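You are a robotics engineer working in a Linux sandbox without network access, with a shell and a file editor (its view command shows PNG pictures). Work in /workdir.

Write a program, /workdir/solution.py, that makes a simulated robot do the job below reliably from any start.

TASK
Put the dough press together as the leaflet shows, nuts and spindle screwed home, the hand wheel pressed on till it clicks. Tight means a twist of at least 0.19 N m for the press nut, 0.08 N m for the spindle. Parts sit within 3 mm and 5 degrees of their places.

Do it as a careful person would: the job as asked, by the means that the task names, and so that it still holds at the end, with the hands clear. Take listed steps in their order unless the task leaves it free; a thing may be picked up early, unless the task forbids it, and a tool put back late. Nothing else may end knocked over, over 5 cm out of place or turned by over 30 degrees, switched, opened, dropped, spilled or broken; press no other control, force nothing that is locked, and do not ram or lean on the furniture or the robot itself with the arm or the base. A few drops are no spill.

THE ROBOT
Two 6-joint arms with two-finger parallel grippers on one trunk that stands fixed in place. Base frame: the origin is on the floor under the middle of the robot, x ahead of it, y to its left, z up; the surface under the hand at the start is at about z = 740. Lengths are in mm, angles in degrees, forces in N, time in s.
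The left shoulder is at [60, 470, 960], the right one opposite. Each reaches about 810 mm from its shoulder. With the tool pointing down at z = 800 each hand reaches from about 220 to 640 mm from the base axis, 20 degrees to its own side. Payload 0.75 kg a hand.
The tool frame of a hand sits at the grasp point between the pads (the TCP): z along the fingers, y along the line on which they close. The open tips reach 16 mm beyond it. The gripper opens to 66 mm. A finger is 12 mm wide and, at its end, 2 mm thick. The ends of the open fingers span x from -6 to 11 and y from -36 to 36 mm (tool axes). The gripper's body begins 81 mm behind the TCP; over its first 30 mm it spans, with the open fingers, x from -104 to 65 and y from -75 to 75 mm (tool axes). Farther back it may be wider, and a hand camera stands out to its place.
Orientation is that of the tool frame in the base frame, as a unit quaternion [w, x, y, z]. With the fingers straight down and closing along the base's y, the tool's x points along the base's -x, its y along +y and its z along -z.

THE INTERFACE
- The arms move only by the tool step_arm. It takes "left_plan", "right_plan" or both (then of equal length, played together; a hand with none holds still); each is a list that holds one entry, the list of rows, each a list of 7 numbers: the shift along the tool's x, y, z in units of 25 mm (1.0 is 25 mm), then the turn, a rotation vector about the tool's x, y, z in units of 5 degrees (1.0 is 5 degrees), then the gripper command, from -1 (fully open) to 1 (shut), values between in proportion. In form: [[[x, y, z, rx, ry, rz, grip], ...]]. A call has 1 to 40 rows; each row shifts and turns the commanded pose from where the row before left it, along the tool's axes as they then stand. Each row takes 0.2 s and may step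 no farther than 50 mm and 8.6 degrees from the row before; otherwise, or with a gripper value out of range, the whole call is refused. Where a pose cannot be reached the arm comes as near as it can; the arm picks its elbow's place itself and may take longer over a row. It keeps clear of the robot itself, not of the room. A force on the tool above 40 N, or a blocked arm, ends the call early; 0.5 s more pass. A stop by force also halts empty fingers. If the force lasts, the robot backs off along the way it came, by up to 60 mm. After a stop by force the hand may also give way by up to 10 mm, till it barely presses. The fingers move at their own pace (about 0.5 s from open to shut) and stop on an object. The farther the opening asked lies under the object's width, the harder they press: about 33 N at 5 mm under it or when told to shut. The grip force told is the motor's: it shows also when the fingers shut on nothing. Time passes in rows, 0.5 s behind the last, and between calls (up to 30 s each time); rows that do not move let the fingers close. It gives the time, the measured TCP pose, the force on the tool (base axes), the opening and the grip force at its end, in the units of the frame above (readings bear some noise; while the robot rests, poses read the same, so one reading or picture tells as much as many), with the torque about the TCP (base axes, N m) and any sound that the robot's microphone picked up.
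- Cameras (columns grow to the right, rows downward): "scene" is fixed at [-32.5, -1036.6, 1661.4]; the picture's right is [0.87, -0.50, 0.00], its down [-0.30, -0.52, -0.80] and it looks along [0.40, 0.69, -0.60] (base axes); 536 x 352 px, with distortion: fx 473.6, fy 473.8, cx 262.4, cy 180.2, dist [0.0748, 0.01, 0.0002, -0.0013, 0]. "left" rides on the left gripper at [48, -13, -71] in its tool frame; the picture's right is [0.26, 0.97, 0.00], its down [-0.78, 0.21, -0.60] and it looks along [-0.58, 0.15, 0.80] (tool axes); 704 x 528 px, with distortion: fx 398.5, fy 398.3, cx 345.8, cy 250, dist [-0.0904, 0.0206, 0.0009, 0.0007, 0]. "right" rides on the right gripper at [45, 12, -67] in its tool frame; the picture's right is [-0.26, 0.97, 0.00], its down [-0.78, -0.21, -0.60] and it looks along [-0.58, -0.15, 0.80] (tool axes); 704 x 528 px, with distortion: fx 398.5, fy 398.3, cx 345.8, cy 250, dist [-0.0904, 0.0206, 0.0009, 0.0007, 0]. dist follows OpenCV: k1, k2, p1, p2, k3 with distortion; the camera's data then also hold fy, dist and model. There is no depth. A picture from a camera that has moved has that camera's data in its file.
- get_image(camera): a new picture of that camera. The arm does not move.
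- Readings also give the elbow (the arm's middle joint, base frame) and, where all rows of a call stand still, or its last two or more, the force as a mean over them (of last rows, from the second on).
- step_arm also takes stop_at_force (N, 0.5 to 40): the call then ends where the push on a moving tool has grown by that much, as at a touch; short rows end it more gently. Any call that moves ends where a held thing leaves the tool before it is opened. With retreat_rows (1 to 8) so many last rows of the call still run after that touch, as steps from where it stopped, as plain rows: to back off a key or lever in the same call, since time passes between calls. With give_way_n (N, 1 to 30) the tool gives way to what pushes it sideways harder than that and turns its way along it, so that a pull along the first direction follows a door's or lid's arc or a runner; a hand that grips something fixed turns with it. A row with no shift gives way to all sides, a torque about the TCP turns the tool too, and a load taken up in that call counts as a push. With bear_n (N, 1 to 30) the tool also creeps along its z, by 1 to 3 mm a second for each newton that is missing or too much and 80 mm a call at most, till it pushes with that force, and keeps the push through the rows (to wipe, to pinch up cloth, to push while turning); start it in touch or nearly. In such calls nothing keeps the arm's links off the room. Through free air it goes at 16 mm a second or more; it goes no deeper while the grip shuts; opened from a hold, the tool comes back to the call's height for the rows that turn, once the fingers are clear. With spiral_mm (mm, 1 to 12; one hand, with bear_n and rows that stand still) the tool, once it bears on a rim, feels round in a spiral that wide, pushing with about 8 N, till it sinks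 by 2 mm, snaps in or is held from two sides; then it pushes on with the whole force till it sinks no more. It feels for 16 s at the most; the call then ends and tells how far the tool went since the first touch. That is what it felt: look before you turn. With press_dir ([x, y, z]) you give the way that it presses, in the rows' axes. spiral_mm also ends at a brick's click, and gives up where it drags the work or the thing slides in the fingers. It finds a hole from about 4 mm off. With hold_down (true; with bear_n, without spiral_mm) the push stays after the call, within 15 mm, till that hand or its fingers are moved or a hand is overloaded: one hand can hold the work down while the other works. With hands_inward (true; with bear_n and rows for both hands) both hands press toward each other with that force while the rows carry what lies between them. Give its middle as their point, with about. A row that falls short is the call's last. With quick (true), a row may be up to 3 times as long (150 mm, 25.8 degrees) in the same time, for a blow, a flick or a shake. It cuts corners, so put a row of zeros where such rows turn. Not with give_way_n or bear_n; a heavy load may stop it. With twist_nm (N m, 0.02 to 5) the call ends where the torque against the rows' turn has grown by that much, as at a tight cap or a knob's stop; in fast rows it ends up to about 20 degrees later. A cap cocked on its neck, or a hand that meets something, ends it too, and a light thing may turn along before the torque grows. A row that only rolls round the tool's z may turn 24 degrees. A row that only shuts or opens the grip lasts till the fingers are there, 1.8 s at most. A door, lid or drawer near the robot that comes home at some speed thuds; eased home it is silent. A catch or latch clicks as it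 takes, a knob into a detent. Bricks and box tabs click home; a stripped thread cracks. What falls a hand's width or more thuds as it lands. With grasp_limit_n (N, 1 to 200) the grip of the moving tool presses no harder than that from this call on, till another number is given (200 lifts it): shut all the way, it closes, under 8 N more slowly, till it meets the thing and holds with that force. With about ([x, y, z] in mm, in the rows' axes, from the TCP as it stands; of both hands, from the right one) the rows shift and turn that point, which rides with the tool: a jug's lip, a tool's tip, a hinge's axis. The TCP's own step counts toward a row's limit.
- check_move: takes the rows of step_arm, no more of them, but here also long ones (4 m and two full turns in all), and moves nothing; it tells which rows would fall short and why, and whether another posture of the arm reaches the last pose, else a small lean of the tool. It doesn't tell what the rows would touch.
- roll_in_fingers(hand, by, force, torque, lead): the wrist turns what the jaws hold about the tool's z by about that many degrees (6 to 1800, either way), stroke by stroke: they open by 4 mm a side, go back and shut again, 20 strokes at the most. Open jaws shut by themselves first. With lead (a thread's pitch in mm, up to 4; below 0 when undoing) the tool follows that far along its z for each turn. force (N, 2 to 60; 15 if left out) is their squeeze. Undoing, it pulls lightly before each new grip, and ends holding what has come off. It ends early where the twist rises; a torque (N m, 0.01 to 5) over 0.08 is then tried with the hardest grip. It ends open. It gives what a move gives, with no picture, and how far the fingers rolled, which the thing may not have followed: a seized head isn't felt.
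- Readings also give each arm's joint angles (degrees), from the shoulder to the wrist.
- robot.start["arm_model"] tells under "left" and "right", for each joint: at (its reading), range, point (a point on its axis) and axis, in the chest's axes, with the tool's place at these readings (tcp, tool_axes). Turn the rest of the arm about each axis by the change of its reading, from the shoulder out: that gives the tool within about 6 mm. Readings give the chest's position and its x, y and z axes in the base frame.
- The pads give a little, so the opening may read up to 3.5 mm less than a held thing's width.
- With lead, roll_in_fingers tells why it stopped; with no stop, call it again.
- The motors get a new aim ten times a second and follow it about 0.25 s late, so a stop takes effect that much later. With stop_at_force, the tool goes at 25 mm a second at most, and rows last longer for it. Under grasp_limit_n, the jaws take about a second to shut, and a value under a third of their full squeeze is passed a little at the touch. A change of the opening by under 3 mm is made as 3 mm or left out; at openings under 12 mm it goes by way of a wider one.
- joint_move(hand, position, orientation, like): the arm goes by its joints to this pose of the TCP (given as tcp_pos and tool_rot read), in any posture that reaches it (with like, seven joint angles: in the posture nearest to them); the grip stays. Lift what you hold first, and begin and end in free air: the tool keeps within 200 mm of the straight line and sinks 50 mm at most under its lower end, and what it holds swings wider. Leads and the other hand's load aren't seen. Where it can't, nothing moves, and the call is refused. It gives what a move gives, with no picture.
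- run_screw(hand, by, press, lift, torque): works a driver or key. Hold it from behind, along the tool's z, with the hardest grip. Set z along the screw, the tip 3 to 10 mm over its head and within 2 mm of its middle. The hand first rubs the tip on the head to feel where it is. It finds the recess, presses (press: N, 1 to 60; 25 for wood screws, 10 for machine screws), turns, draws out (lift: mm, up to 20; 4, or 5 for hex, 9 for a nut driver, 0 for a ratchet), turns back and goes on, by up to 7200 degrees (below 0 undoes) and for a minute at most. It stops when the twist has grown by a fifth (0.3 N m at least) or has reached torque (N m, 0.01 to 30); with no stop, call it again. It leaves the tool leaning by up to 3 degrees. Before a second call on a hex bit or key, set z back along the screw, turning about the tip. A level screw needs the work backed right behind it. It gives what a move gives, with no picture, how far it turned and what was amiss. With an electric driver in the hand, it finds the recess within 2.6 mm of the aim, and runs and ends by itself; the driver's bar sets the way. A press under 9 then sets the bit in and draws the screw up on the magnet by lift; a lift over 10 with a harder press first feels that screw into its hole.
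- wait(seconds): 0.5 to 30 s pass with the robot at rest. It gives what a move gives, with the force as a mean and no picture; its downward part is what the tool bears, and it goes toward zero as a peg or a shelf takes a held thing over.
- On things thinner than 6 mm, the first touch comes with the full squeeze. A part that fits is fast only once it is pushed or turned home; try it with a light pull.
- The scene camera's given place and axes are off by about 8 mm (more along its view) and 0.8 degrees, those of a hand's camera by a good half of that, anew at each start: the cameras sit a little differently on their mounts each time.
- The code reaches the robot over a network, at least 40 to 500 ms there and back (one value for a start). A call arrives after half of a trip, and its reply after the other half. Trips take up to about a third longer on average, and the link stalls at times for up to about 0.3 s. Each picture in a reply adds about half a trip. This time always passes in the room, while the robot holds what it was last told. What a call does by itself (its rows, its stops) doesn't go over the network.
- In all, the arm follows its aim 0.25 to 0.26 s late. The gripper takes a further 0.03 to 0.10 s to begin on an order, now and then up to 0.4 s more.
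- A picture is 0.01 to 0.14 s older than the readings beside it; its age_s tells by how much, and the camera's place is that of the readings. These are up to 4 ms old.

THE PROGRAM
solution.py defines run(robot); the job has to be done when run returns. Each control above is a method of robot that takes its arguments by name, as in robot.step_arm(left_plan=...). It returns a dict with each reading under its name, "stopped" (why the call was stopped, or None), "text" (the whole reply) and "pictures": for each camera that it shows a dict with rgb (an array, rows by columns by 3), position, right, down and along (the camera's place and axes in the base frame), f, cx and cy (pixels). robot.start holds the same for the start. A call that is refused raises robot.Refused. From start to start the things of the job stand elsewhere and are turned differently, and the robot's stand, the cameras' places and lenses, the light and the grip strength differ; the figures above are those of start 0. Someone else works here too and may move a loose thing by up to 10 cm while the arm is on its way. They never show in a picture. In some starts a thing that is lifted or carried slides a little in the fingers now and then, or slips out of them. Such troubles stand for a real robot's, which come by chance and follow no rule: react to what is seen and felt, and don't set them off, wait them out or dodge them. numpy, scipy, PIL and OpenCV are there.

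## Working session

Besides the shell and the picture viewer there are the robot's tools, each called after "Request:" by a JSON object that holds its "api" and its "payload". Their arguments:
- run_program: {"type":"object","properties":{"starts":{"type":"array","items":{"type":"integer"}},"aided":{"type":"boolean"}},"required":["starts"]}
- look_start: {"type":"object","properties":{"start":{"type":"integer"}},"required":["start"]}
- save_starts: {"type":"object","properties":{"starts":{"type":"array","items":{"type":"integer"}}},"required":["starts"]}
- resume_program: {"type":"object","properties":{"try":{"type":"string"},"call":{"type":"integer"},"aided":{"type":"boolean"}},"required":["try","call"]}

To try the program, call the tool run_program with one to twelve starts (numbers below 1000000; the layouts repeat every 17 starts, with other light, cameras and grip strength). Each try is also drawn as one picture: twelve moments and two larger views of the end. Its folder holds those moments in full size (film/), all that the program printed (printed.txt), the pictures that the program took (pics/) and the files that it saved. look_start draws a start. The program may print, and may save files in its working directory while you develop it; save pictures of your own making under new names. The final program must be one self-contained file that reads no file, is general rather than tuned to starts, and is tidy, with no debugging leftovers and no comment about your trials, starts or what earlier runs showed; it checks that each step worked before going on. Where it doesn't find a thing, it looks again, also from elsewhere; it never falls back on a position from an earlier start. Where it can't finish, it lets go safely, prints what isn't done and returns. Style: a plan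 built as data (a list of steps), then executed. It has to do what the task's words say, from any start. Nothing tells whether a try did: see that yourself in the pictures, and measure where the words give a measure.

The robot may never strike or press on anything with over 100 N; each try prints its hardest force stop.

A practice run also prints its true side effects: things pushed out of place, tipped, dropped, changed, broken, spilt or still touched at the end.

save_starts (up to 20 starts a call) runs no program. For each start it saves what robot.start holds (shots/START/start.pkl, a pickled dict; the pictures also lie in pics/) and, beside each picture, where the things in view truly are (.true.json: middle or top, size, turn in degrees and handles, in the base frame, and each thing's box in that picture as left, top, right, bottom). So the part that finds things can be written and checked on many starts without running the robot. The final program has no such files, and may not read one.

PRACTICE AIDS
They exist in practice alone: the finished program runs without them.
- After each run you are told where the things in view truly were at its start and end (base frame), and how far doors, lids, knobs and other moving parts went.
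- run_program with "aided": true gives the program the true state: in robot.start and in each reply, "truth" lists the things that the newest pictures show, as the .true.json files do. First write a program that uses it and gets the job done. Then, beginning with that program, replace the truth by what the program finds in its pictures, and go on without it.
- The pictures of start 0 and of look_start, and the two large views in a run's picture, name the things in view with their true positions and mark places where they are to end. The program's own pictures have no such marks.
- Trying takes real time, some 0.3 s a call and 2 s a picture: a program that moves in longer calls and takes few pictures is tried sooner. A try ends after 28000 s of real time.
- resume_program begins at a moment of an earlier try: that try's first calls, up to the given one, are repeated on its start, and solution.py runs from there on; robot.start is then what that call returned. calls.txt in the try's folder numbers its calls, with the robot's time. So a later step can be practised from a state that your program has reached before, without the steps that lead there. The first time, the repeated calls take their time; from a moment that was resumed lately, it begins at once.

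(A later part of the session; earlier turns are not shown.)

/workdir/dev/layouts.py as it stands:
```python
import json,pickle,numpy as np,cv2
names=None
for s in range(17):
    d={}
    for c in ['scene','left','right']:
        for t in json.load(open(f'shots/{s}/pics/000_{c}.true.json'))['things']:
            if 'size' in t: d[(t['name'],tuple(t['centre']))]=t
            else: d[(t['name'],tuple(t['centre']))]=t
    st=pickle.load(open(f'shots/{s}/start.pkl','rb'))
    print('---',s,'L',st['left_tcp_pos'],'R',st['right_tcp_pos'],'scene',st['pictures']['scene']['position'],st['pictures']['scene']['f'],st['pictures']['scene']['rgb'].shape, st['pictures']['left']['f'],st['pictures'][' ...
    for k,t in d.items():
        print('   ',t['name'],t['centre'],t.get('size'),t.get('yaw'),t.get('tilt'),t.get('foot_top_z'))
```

```bash
cd /workdir/dev; cat dims.py g1.py g2.py c1.py c2.py c3.py c4.py e5.py crop.py sheet.py; cat ../shots/7/pics/000_scene.true.json | head -80
```

```text
from lib0 import *
from scipy.optimize import least_squares
def finger_mask(v):
    g=cv2.GaussianBlur(v.rgb,(0,0),1.5).astype(int)
    dark=((g.max(2)<75)&(g[...,2]-g[...,0]<14)).astype(np.uint8)
    dark=cv2.morphologyEx(dark,cv2.MORPH_OPEN,np.ones((9,9)))
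    n,l,st,_=cv2.connectedComponentsWithStats(dark)
    m=np.isin(l,[i for i in range(1,n) if st[i,4]>15000])
    v.free=cv2.dilate(m.astype(np.uint8),np.ones((13,13)))==0
def bundle(views,Ts,build,d0,free,reaches=(6,4,3,2,2),prior=3.0,say=True):
    d=dict(d0);Ts=list(Ts)
    for reach in reaches:
        obs=[];m=build(d)
        for v,T in zip(views,Ts):
            P,uv,n,ok,ids=seen_edges(v,m,T); off,st=find_edges(v,uv,n,reach); ok=ok&(st>0)
            obs.append((ok,uv[ok]+off[ok,None]*n[ok],n[ok],np.sqrt(st[ok]/(st[ok]+0.06)),ids[ok],inv(T)[:3,3]))
        k=len(free)
        def res(x):
            dd=dict(d,**dict(zip(free,x[:k])));m=build(dd);r=[(x[:k]-[d0[f] for f in free])/prior]
            for i,(v,T,(ok,q,n,w,_,eye)) in enumerate(zip(views,Ts,obs)):
                T=T@nudge(x[k+6*i:k+6*i+6]);P=outline(m,eye)[0][ok]
                r.append(w*((v.project(apply(T,P))-q)*n).sum(1))
            return np.concatenate(r)
        r=least_squares(res,np.r_[[d[f] for f in free],np.zeros(6*len(views))],loss='cauchy',f_scale=0.15*reach+0.1,max_nfev=15)
        d.update(zip(free,r.x[:k]));Ts=[T@nudge(r.x[k+6*i:k+6*i+6]) for i,T in enumerate(Ts)]
    if say: print({f:round(float(d[f]),2) for f in free},'med',np.median(abs(r.fun)).round(2))
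    return d,Ts
def M(t,m): t.m=m; return t
def stand(d):
    m=[Box((-d['w'],-d['l'],0),(d['w'],d['l'],d['zp']),'TB',(24,24,1),0.06),
       Tube(d['gro'],d['zp'],d['zg'],d['gri'],(0,d['gy']),'TtBb'),
       Tube(d['cro'],d['zl'],d['zc'],d['cri'],(0,d['py']),'Ttb'),
       Tube(d['cro'],d['zb'],d['zl'],d['crh'],(0,d['py']),'Btb')]
    for s in (-1,1):
        m+=[M(Tube(d['pr'],d['zp'],d['zs'],0,(s*d['px'],d['py']),'TSB',16),30),M(Tube(d['sr'],d['zs'],d['zt'],0,(s*d['px'],d['py']),'TS',8),7)]
        x=sorted([s*32,s*d['px']]); m.append(Box((x[0],d['py']-d['aw'],d['za0']),(x[1],d['py']+d['aw'],d['za']),'TBx',(4,1,1),0.15))
    return m
SD=dict(w=75,l=80,zp=10,gro=31,zg=14,gri=27,gy=-44,cro=32,zl=51,zc=56,cri=27,py=32,zb=44,crh=21,pr=7,zs=143,px=50.5,sr=3,zt=166,aw=7,za0=44,za=51)
from lib0 import *
from scipy.optimize import least_squares
P='/workdir/runs/004_start7/pics/'
v=[load(P+'035_left.png'),load(P+'065_right.png')]
W=frame(Rz(-73),(406,27,740))
a=lambda x,y:(105+x/1.905,-5+y/1.905); b=lambda x,y:(190+(x-800)/2.105,y/2.105)
obs=[[('s-',a(646,410)),('t-',a(672,483)),('f-',a(553,197)),('s+',a(369,686)),('t+',a(367,768)),('c',a(468,370)),('g',a(278,195)),('k-+',a(703,218)),('k++',a(458,500))],
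[('s+',b(933,563)),('t+',b(911,637)),('f+',b(1005,318)),('s-',b(1349,680)),('t-',b(1371,758)),('f-',b(1276,411)),('c',b(1146,438)),('g',b(1232,157)),('k++',b(905,413)),('k--',b(1500,140)),('k-+',b(1273,530))]]
def pts(d):
    px,py,zs,zp,zc,gy,zg=d; o={'c':(0,py,zc),'g':(0,gy,zg)}
    for n,s in (('-',-1),('+',1)):
        o['s'+n]=(s*px,py,zs);o['t'+n]=(s*px,py,166);o['f'+n]=(s*px,py,zp)
        for m,t in (('-',-1),('+',1)): o['k'+n+m]=(75*s,80*t,zp)
    return o
def res(x):
    o=pts(x[:7]);r=[]
    for i in range(2):
        T=inv(v[i].T@nudge(x[7+6*i:13+6*i]))@W
        r.append((v[i].project(apply(T,[o[n] for n,_ in obs[i]]))-np.array([p for _,p in obs[i]])).ravel())
    return np.concatenate(r+[[(x[3]-10)/3]])
r=least_squares(res,np.r_[50,35,140,10,55,-40,15,np.zeros(12)]);print(r.x,r.fun)
pickle.dump([inv(v[i].T@nudge(r.x[7+6*i:13+6*i]))@W for i in range(2)],open('/workdir/dev/g1.pkl','wb'))
from dims import *
P='/workdir/runs/004_start7/pics/'
vs=[load(P+f+'.png') for f in ['035_left','065_right','037_left','067_right']]
for v in vs: finger_mask(v)
Ts=pickle.load(open('g1.pkl','rb'))
Ts+=[inv(vs[2].T)@vs[0].T@Ts[0],inv(vs[3].T)@vs[1].T@Ts[1]]
d,Ts=bundle(vs,Ts,stand,SD,[],(14,10,6,4))
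d,Ts=bundle(vs,Ts,stand,d,[k for k in SD if k not in('w','l','zt')],(5,4,3,3,2,2))
pickle.dump((d,Ts),open('g2.pkl','wb'))
ims=[draw(v,[(stand(d),T)],2,(110,0,530,400)) for v,T in zip(vs,Ts)]
cv2.imwrite('v.jpg',np.vstack([np.hstack(ims[:2]),np.hstack(ims[2:])]),[1,90])
W=frame(Rz(-73),(406,27,740))
for v,T in zip(vs,Ts): print(gap(v.T,W@inv(T)))
from dims import *
import sys,glob
d,_=pickle.load(open('g2.pkl','rb')); m=stand(d)
out={}
for s in [7,13,14,10]:
    st,log=pickle.load(open(f'/workdir/runs/007_start{s}/log.pkl','rb'))
    t=[t for t in st['truth'] if t['name']=='press stand'][0]; W=frame(Rz(t['yaw']),(*t['centre'][:2],740))
    lines={int(l.split()[0]):l.split()[1] for l in open(f'/workdir/runs/007_start{s}/log.txt') if l[0].isdigit()}
    rec=[]; X={}
    for i,(name,k,r) in enumerate(log):
        if name=='step_arm': last=r;tag=lines.get(i+1); prev=r
        elif k['camera']!='scene':
            h=k['camera']; pic=r['pictures'][h]
            e=dict(h=h,tag=tag,pic=pic,read={a:b for a,b in last.items() if a not in('pictures','text','truth')},truth=r['truth'],W=W)
            if tag in('stand','roll','back'):
                v=View(pic);finger_mask(v); best=None
                for T0 in [inv(v.T)@W]+([inv(v.T@X[h])@W] if h in X else []):
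                    T=slide(v,m,T0,45,4); T,q,n,H=fit(v,m,T,[30]*3+[6]*3,(14,10,7,5,3,2,2))
                    if best is None or q>best[1]: best=(T,q,n,H)
                T,q,n,H=best
                if q>0.5: X[h]=inv(v.T)@W@inv(T)
                e.update(T=T,q=q,n=n,H=H)
            rec.append(e)
    for h in SH:
        print(s,h,' '.join(f"{e['q']:.2f}" for e in rec if 'q' in e and e['h']==h))
    pickle.dump(rec,open(f'cal{s}.pkl','wb'))
from dims import *
np.set_printoptions(precision=2)
def feats(h,q):
    s=-1 if h=='left' else 1
    A=Rz(s*q[0]); e=A@Ry(q[1])@np.array([59.55,0,300.]); B=A@Ry(q[1]+q[2]); w=e+B[:,2]*FORE
    B2=B@Rz(s*q[3]); R=B2@Ry(q[4])@Rz(s*q[5]); g=np.array([0,0,-1.])
    ms=[(0.8,e*0.7),(0.85,e+B[:,2]*170),(0.9,w+R[:,2]*70)]
    tq=lambda ax,o,ms: sum(m*9.81*np.cross((p-o)/1000,g)@ax for m,p in ms)
    return np.array([0,tq(A[:,1],0*e,ms),tq(A[:,1],e,ms[1:]),tq(s*B[:,2],w,ms[2:]),tq(B2[:,1],w,ms[2:]),0])
if __name__=='__main__':
  for s in [14]:
    rec=pickle.load(open(f'cal{s}.pkl','rb'))
    for h in SH:
        E=[e for e in rec if e['h']==h and e.get('q',0)>0.55 and e['n']>150]
        if len(E)<20: continue
        for e in E:
            e['tool']=frame(q2R(e['read'][h+'_tool_rot']),e['read'][h+'_tcp_pos']); e['X']=inv(e['tool'])@View(e['pic']).T
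            e['qq']=ik(h,e['tool'][:3,3],e['tool'][:3,:3]); e['f']=feats(h,e['qq'])
        X0=E[0]['X']
        for mode in ['off','off+grav']:
            def res(x,raw=False):
                r=[]
                for e in E:
                    p,R=fk(h,e['qq']+x[:6]+(x[12:18]*e['f'] if 'grav' in mode else 0))
                    C=frame(R,p)@X0@nudge(x[6:12]); W=e['W']@nudge(np.r_[x[18:20],0,0,0,x[20]])
                    g=gap(W@frame(p=(0,30,80)),C@e['T']@frame(p=(0,30,80))); r.append(g if raw else g/[.5,.5,.5,.2,.2,.2])
                if raw: return np.array(r)
                return np.r_[np.concatenate(r),x[:6]/5,x[6:9]/5,x[9:12]/1,x[12:18]/3,x[18:21]/0.3]
            r=least_squares(res,np.zeros(21),loss='soft_l1'); x=r.x; g=res(x,True)
            print(s,h,mode,'off',x[:6],'X',x[6:12],'c',x[13:17],'rms',np.sqrt((g**2).mean(0)))
        if True:
            for e,gg in list(zip(E,g))[:26]: print("  ",e["tag"][0],e["qq"].round(0).astype(int),gg.round(1),round(e["q"],2),e["n"])
from dims import *
from c2 import feats
np.set_printoptions(precision=2)
sets=[]
for s,h in [(7,'left'),(7,'right'),(13,'right'),(10,'right'),(14,'right'),(14,'left')]:
    rec=pickle.load(open(f'cal{s}.pkl','rb'))
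    E=[e for e in rec if e['h']==h and e.get('q',0)>0.55 and e['n']>150]
    Xs=np.array([gap(np.eye(4),inv(frame(q2R(e['read'][h+'_tool_rot']),e['read'][h+'_tcp_pos']))@View(e['pic']).T) for e in E]); X0=nudge(np.median(Xs,0))
    for e in E:
        e['tool']=View(e['pic']).T@inv(X0); e['qq']=ik(h,e['tool'][:3,3],e['tool'][:3,:3])
    E=[e for e in E if abs(e['qq'][4])>20]
    def res(x,raw=False):
        r=[]
        for e in E:
            p,R=fk(h,e['qq']+x[:6]); C=frame(R,p)@X0@nudge(x[6:12]); W=e['W']@nudge(np.r_[x[12:14],0,0,0,x[14]])
            g=gap(W@frame(p=(0,30,80)),C@e['T']@frame(p=(0,30,80))); r.append(g if raw else g/[.5,.5,.5,.2,.2,.2])
        if raw: return np.array(r)
        return np.r_[np.concatenate(r),x[:6]/5,x[6:9]/5,x[9:12]/1,x[12:15]/0.3]
    x=least_squares(res,np.zeros(15),loss='cauchy').x; g=res(x,True)
    print(s,h,x[:6],x[6:12],'med',np.median(abs(g),0),'max',abs(g).max(0))
    sets.append((s,h,X0@nudge(x[6:12]),[(e['pic'],e['read'][h+'_finger_gap']) for e in rec if e['h']==h and e['tag']=='finger'],x[:6],X0))
pickle.dump(sets,open('fing.pkl','wb'))
s,h,X,F,_,_=sets[0]; v=View(F[0][0])
for uv,y in [((209.5,151),-33),((207.5,189),-33),((480,216),33),((463,246),33),((162,280),-33),((480,340),33),((173.5,215.5),-33),((495.5,283),33)]:
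    d=X[:3,:3]@v.rays([uv])[0]; print(uv,X[:3,3]+d*(y-X[1,3])/d[1])
from dims import *
np.set_printoptions(precision=2)
sets=pickle.load(open('fing.pkl','rb'))
names=['xa','za','xb','zb','y0','t','xc','yc','xd','yd','k','xe','ye']
f0=np.array([9,13,-1,13,0,1.5,20,12,-8,0,0.5,20,0])
def lines(f,g):
    xa,za,xb,zb,y0,t,xc,yc,xd,yd,k,xe,ye=f; L=[]
    for s in (-1,1):
        y=k*g
        L+=[((xa,s*(y+y0+t),za),(xc,s*(y+yc),-15)),((xa,s*(y+y0),za),(xb,s*(y+y0),zb)),((xb,s*(y+y0),zb),(xd,s*(y+yd),-30))]
    return np.array(L)
def contour(v):
    g=cv2.GaussianBlur(v.rgb,(0,0),0.8).astype(np.float32).mean(2)
    m=(g<75).astype(np.uint8); m=cv2.morphologyEx(m,cv2.MORPH_OPEN,np.ones((3,3)))
    n,l,st,_=cv2.connectedComponentsWithStats(m); m=np.isin(l,[i for i in range(1,n) if st[i,4]>15000]).astype(np.uint8)
    cs,_=cv2.findContours(m,cv2.RETR_EXTERNAL,cv2.CHAIN_APPROX_NONE); c=np.vstack(cs)[:,0].astype(float)
    return c[(c[:,0]>1)&(c[:,0]<702)&(c[:,1]<526)]
from scipy.spatial import cKDTree
data=[(i,View(p),g) for i,S in enumerate(sets) for p,g in S[3] if g>25]
trees=[cKDTree(contour(v)) for _,v,_ in data]
ts=np.linspace(0.08,0.92,12)
def proj(x,i,v,g):
    X=nudge(x[13+6*i:19+6*i])@sets[i][2]; L=lines(x[:13],g); P=L[:,None,0]+ts[None,:,None]*(L[:,None,1]-L[:,None,0])
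    uv=v.project(apply(inv(X),P)); t=np.gradient(uv,axis=1); t/=np.linalg.norm(t,axis=2,keepdims=True)
    return uv.reshape(-1,2),np.stack([t[...,1],-t[...,0]],-1).reshape(-1,2)
x=np.r_[f0,np.zeros(6*len(sets))]
for it,reach in enumerate([30,20,10,10,6,4,3,3,2,2]):
    obs=[]
    for (i,v,g),tr in zip(data,trees):
        uv,n=proj(x,i,v,g); ok=v.inside(uv)
        if it<5: d,j=tr.query(uv); q=tr.data[j]
        else: off,st=find_edges(v,uv,n,reach,0.05); q=uv+off[:,None]*n; ok&=st>0
        obs.append((q,n,ok))
    def res(x):
        r=[(((proj(x,i,v,g)[0]-q)*n).sum(1))[ok] for (i,v,g),(q,n,ok) in zip(data,obs)]
        return np.concatenate(r+[(x[:13]-f0)/10,(x[13:].reshape(-1,6)/[.3,.3,.3,.1,.1,1]).ravel()*2])
    r=least_squares(res,x,loss='cauchy',f_scale=reach*0.15,max_nfev=10); x=r.x
print(dict(zip(names,x[:13].round(2)))); print(x[13:].reshape(-1,6)); print('med',np.median(abs(r.fun)),np.percentile(abs(r.fun),90))
for i,S in enumerate(sets): X=nudge(x[13+6*i:19+6*i])@S[2]; print(S[:2],X[:3,3],gap(S[5],X))
ims=[]
for i,v,g in data[0:3]+data[12:15]:
    im=(255*(v.rgb[:,:,::-1]/255.)**.5).astype(np.uint8).copy()
    for p in proj(x,i,v,g)[0]: cv2.circle(im,tuple(p.round().astype(int).tolist()),2,(0,0,255),-1)
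    ims.append(im[100:,:])
cv2.imwrite('v.jpg',cv2.resize(np.vstack([np.hstack(ims[:3]),np.hstack(ims[3:])]),None,fx=.75,fy=.75))
def run(robot):
    b=B2(robot); t=b.known['press stand']; rng=np.random.default_rng(1)
    W=frame(Rz(t['yaw']),(*t['centre'][:2],740))
    b.shot('scene')
    for h in SH:
        o='left' if h=='right' else 'right'
        b.mv(o,[300,np.sign(SH[o][1])*380,1000],DOWN)
        pic=robot.start['pictures'][h]; v=View(pic); X=inv(frame(q2R(robot.start[h+'_tool_rot']),robot.start[h+'_tcp_pos']))@v.T
        p=np.array([450,np.sign(SH[h][1])*250,1000.])
        b.mv(h,p,radial(h,p,60))
        for g in [-1,-0.5,0,0.5,1]:
            b.mv(h,*b.cmd[h],g,hold=3,tag='finger'); b.shot(h)
        b.mv(h,p,radial(h,p,20),-1)
        poses=[]
        while len(poses)<20:
            c=apply(W,(0,0,50)); R=radial(h,c,rng.uniform(-10,45),rng.uniform(-110,110)*(len(poses)%4>0))@Rx(rng.uniform(-15,15))
            ray=R@X[:3,:3]@np.array([0,-0.2,1]); d=rng.uniform(230,400)
            p=c-ray*d-R@X[:3,3]; q=ik(h,p,R)
            if q is None or q[2]<30 or q[2]>150 or abs(q[3])>60 or q[4]<15 or q[4]>120 or p[2]<935 or p[0]<230: continue
            if min((p+R@np.array(k))[2] for k in [(65,75,-81),(65,-75,-81),(-104,75,-81),(-104,-75,-81)])<925: continue
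            poses.append((q[5],p,R))
        for _,p,R in sorted(poses,key=lambda a:a[0]):
            b.mv(h,p,R,hold=1,tag='stand'); b.shot(h)
        # pure rolls and a back-and-forth
        R=radial(h,c,0);p=c-R[:,0]*[1,1,0]*-110;p[2]=950
        for roll in [0,30,60,30,0,-30,-60,-30,0]:
            b.mv(h,p,R@Rz(roll),hold=1,tag='roll'); b.shot(h)
        for d in [(25,0,0),(-25,0,0),(0,25,0),(0,-25,0),(0,0,20),(0,0,-20)]:
            b.mv(h,p+R@np.array(d),R); b.mv(h,p,R,hold=1,tag='back'); b.shot(h)
        b.mv(h,[330,np.sign(SH[h][1])*300,1000],DOWN); b.shot(h)
        for n in (['ribbon die','noodle die','piston','press barrel'] if h=='left' else ['spindle','hand wheel','yoke','press nut']):
            if n not in b.known: continue
            t=b.known[n]; c=np.array(t['centre']); top=t['foot_top_z'][1]
            for pit,roll in [(-15,0),(10,0),(35,0)]:
                R=radial(h,c,pit,roll); p=np.array([c[0],c[1],top+45])+R[:,0]*[1,1,0]*(20+pit*0.9)
                if ik(h,p,R) is None: continue
                p0,R0=b.cmd[h]
                if p0[2]<930 and np.linalg.norm(p0[:2]-p[:2])>70: b.mv(h,[p0[0],p0[1],900],R0)
                b.mv(h,p,R,tag=n);b.shot(h)
        p0,R0=b.cmd[h];b.mv(h,[p0[0],p0[1],950],R0)
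    b.save()
import sys,cv2,numpy as np
# crop.py out cols size  file:cx:cy:half ...   (coords in original picture, shown upright (rotated 180) unless NOROT)
import os
out,cols,size=sys.argv[1],int(sys.argv[2]),int(sys.argv[3])
ims=[]
for a in sys.argv[4:]:
    f,cx,cy,hf=a.split(':');cx,cy,hf=int(cx),int(cy),int(hf)
    im=cv2.imread(f); s=size/(2*hf)
    M=np.array([[s,0,-(cx-hf)*s],[0,s,-(cy-hf)*s]],float)
    c=cv2.warpAffine(im,M,(size,size),flags=cv2.INTER_CUBIC)
    g=float(os.environ.get('G',1)); c=(255*(c/255.)**g).astype(np.uint8)
    if os.environ.get('GRID'):
        st=int(os.environ['GRID'])
        for u in range((cx-hf)//st*st+st,cx+hf,st):
            x=int((u-cx+hf)*s); cv2.line(c,(x,0),(x,8),(0,255,255),1); cv2.putText(c,str(u),(x-12,20),0,0.4,(0,255,255),1)
        for u in range((cy-hf)//st*st+st,cy+hf,st):
            x=int((u-cy+hf)*s); cv2.line(c,(0,x),(8,x),(0,255,255),1); cv2.putText(c,str(u),(10,x+4),0,0.4,(0,255,255),1)
    else: c=c[::-1,::-1].copy()
    ims.append(c)
while len(ims)%cols: ims.append(np.zeros_like(ims[0]))
cv2.imwrite(out,np.vstack([np.hstack(ims[i:i+cols]) for i in range(0,len(ims),cols)]),[cv2.IMWRITE_JPEG_QUALITY,92])
import sys,cv2,numpy as np,glob,os
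# usage: sheet.py out cols scale rot files...
out,cols,sc,rot=sys.argv[1],int(sys.argv[2]),float(sys.argv[3]),int(sys.argv[4])
ims=[]
for f in sys.argv[5:]:
    im=cv2.imread(f)
    if rot: im=im[::-1,::-1]
    im=cv2.resize(im,(int(704*sc),int(528*sc)),interpolation=cv2.INTER_AREA if sc<1 else cv2.INTER_CUBIC).copy()
    cv2.putText(im,os.path.basename(f)[:-4],(5,20),0,0.6,(0,255,255),2); ims.append(im)
while len(ims)%cols: ims.append(np.zeros_like(ims[0]))
cv2.imwrite(out,np.vstack([np.hstack(ims[i:i+cols]) for i in range(0,len(ims),cols)]),[cv2.IMWRITE_JPEG_QUALITY,92])
{"time_s": 0.0, "things": [{"name": "press stand", "centre": [406.0, 27.0, 823.0], "size": [150.0, 160.0, 166.0], "yaw": -73.0, "tilt": 0, "foot_top_z": [740.0, 906.0], "box": [207, 141, 274, 218]}, {"name": "ribbon die", "centre": [461.0, 357.0, 752.0], "size": [52.0, 52.0, 16.0], "yaw": 140.0, "tilt": 0, "foot_top_z": [744.0, 760.0], "box": [156, 92, 175, 110]}, {"name": "noodle die", "centre": [402.0, 201.0, 752.0], "size": [52.0, 52.0, 16.0], "yaw": 95.0, "tilt": 0, "foot_top_z": [744.0, 760.0], "box": [184, 137, 203, 156]}, {"name": "press barrel", "centre": [582.0, 354.0, 773.0], "size": [51.0, 51.0, 58.0], "yaw": -121.0, "tilt": 0, "foot_top_z": [744.0, 802.0], "box": [184, 54, 202, 81]}, {"name": "piston", "centre": [532.0, 220.0, 776.0], "size": [43.0, 43.0, 64.0], "yaw": 108.0, "tilt": 0, "foot_top_z": [744.0, 808.0], "box": [210, 97, 225, 117]}, {"name": "yoke", "centre": [572.0, -345.0, 754.0], "size": [126.0, 26.0, 20.0], "yaw": -125.0, "tilt": 0, "foot_top_z": [744.0, 764.0], "box": [381, 192, 411, 241]}, {"name": "press nut", "centre": [323.0, -125.0, 747.0], "size": [26.0, 26.0, 15.0], "yaw": -73.0, "tilt": 0, "foot_top_z": [740.0, 755.0], "box": [265, 235, 275, 246]}, {"name": "press nut",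 "centre": [334.0, -187.0, 747.0], "size": [26.0, 26.0, 15.0], "yaw": 32.0, "tilt": 0, "foot_top_z": [740.0, 755.0], "box": [287, 246, 297, 257]}, {"name": "spindle", "centre": [394.0, -385.0, 754.0], "size": [22.0, 22.0, 54.0], "yaw": 1.0, "tilt": 81, "foot_top_z": [736.0, 773.0], "box": [361, 275, 383, 287]}, {"name": "hand wheel", "centre": [481.0, -194.0, 752.0], "size": [51.0, 51.0, 16.0], "yaw": -171.0, "tilt": 0, "foot_top_z": [744.0, 760.0]}, {"name": "yoke tray", "centre": [510.0, -290.0, 752.0], "size": [250.0, 280.0, 24.0], "yaw": -90.0, "tilt": 0, "foot_top_z": [740.0, 764.0], "box": [295, 156, 434, 296]}, {"name": "barrel tray", "centre": [510.0, 270.0, 747.0], "size": [250.0, 280.0, 14.0], "yaw": -90.0, "tilt": 0, "foot_top_z": [740.0, 754.0], "box": [146, 50, 262, 166]}, {"name": "press leaflet", "centre": [777.0, -25.0, 873.0], "size": [420.0, 193.0, 265.0], "yaw": -91.0, "tilt": 0, "foot_top_z": [740.0, 1005.0], "box": [260, -2, 451, 162]}]}
```

View /workdir/start0/pics/000_scene.png

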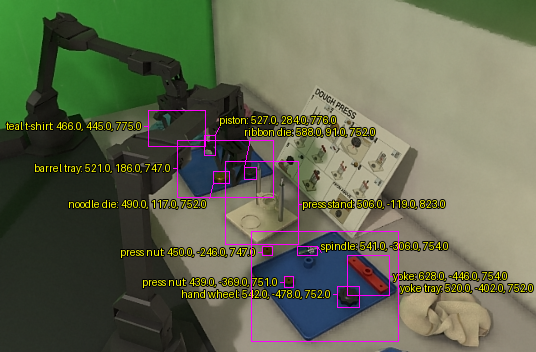

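```bash
cd /workdir/dev; python layouts.py | head -60; for s in 7 10 13 14; do echo start $s; grep -E "die|piston|barrel|spindle|wheel|yoke|nut" ../runs/007_start$s/log.txt | awk '{print $1,$2,$3}' | tr '\n' ';'; echo; done; ls ../runs/007_start7/pics | tail -30; ls ../runs/004_start7/pics | grep png | tr '\n' ' '
```

```text
start 7
93 ribbon die;95 ribbon die;97 ribbon die;100 noodle die;102 noodle die;104 noodle die;107 piston left;109 piston left;111 piston left;114 press barrel;116 press barrel;118 press barrel;212 spindle right;214 spindle right;216 spindle right;219 hand wheel;221 hand wheel;223 hand wheel;226 yoke right;228 yoke right;230 yoke right;233 press nut;235 press nut;237 press nut;
start 10
93 ribbon die;95 ribbon die;97 ribbon die;100 noodle die;102 noodle die;104 noodle die;107 piston left;109 piston left;112 press barrel;114 press barrel;208 spindle right;210 spindle right;213 hand wheel;215 hand wheel;217 hand wheel;220 yoke right;222 yoke right;224 yoke right;227 press nut;229 press nut;231 press nut;
start 13
93 ribbon die;95 ribbon die;97 ribbon die;100 noodle die;102 noodle die;104 noodle die;106 piston left;108 piston left;110 piston left;113 press barrel;115 press barrel;209 spindle right;211 spindle right;213 spindle right;216 hand wheel;218 hand wheel;220 hand wheel;223 yoke right;225 yoke right;228 press nut;230 press nut;232 press nut;
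start 14
93 ribbon die;95 ribbon die;97 ribbon die;100 noodle die;102 noodle die;104 noodle die;107 piston left;109 piston left;111 piston left;114 press barrel;116 press barrel;118 press barrel;212 spindle right;214 spindle right;216 spindle right;219 hand wheel;221 hand wheel;223 hand wheel;226 yoke right;228 yoke right;231 press nut;233 press nut;235 press nut;
237_right.json
237_right.png
240_right.json
240_right.png
242_right.json
242_right.png
244_right.json
244_right.png
246_right.json
246_right.png
248_right.json
248_right.png
252_right.json
252_right.png
254_right.json
254_right.png
256_right.json
256_right.png
259_right.json
259_right.png
261_right.json
261_right.png
264_right.json
264_right.png
267_right.json
267_right.png
269_right.json
269_right.png
271_right.json
271_right.png
000_left.png 000_right.png 000_scene.png 003_left.png 006_left.png 008_left.png 010_left.png 013_left.png 015_left.png 019_right.png 021_right.png 024_right.png 026_right.png 028_right.png 031_right.png 035_left.png 037_left.png 041_left.png 043_left.png 047_left.png 049_left.png 053_left.png 055_left.png 059_left.png 061_left.png 065_right.png 067_right.png 071_right.png 073_right.png Traceback (most recent call last):
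  File "/workdir/dev/layouts.py", line 6, in <module>
    for t in json.load(open(f'shots/{s}/pics/000_{c}.true.json'))['things']:
                       ~~~~^^^^^^^^^^^^^^^^^^^^^^^^^^^^^^^^^^^^^
FileNotFoundError: [Errno 2] No such file or directory: 'shots/0/pics/000_scene.true.json'
```

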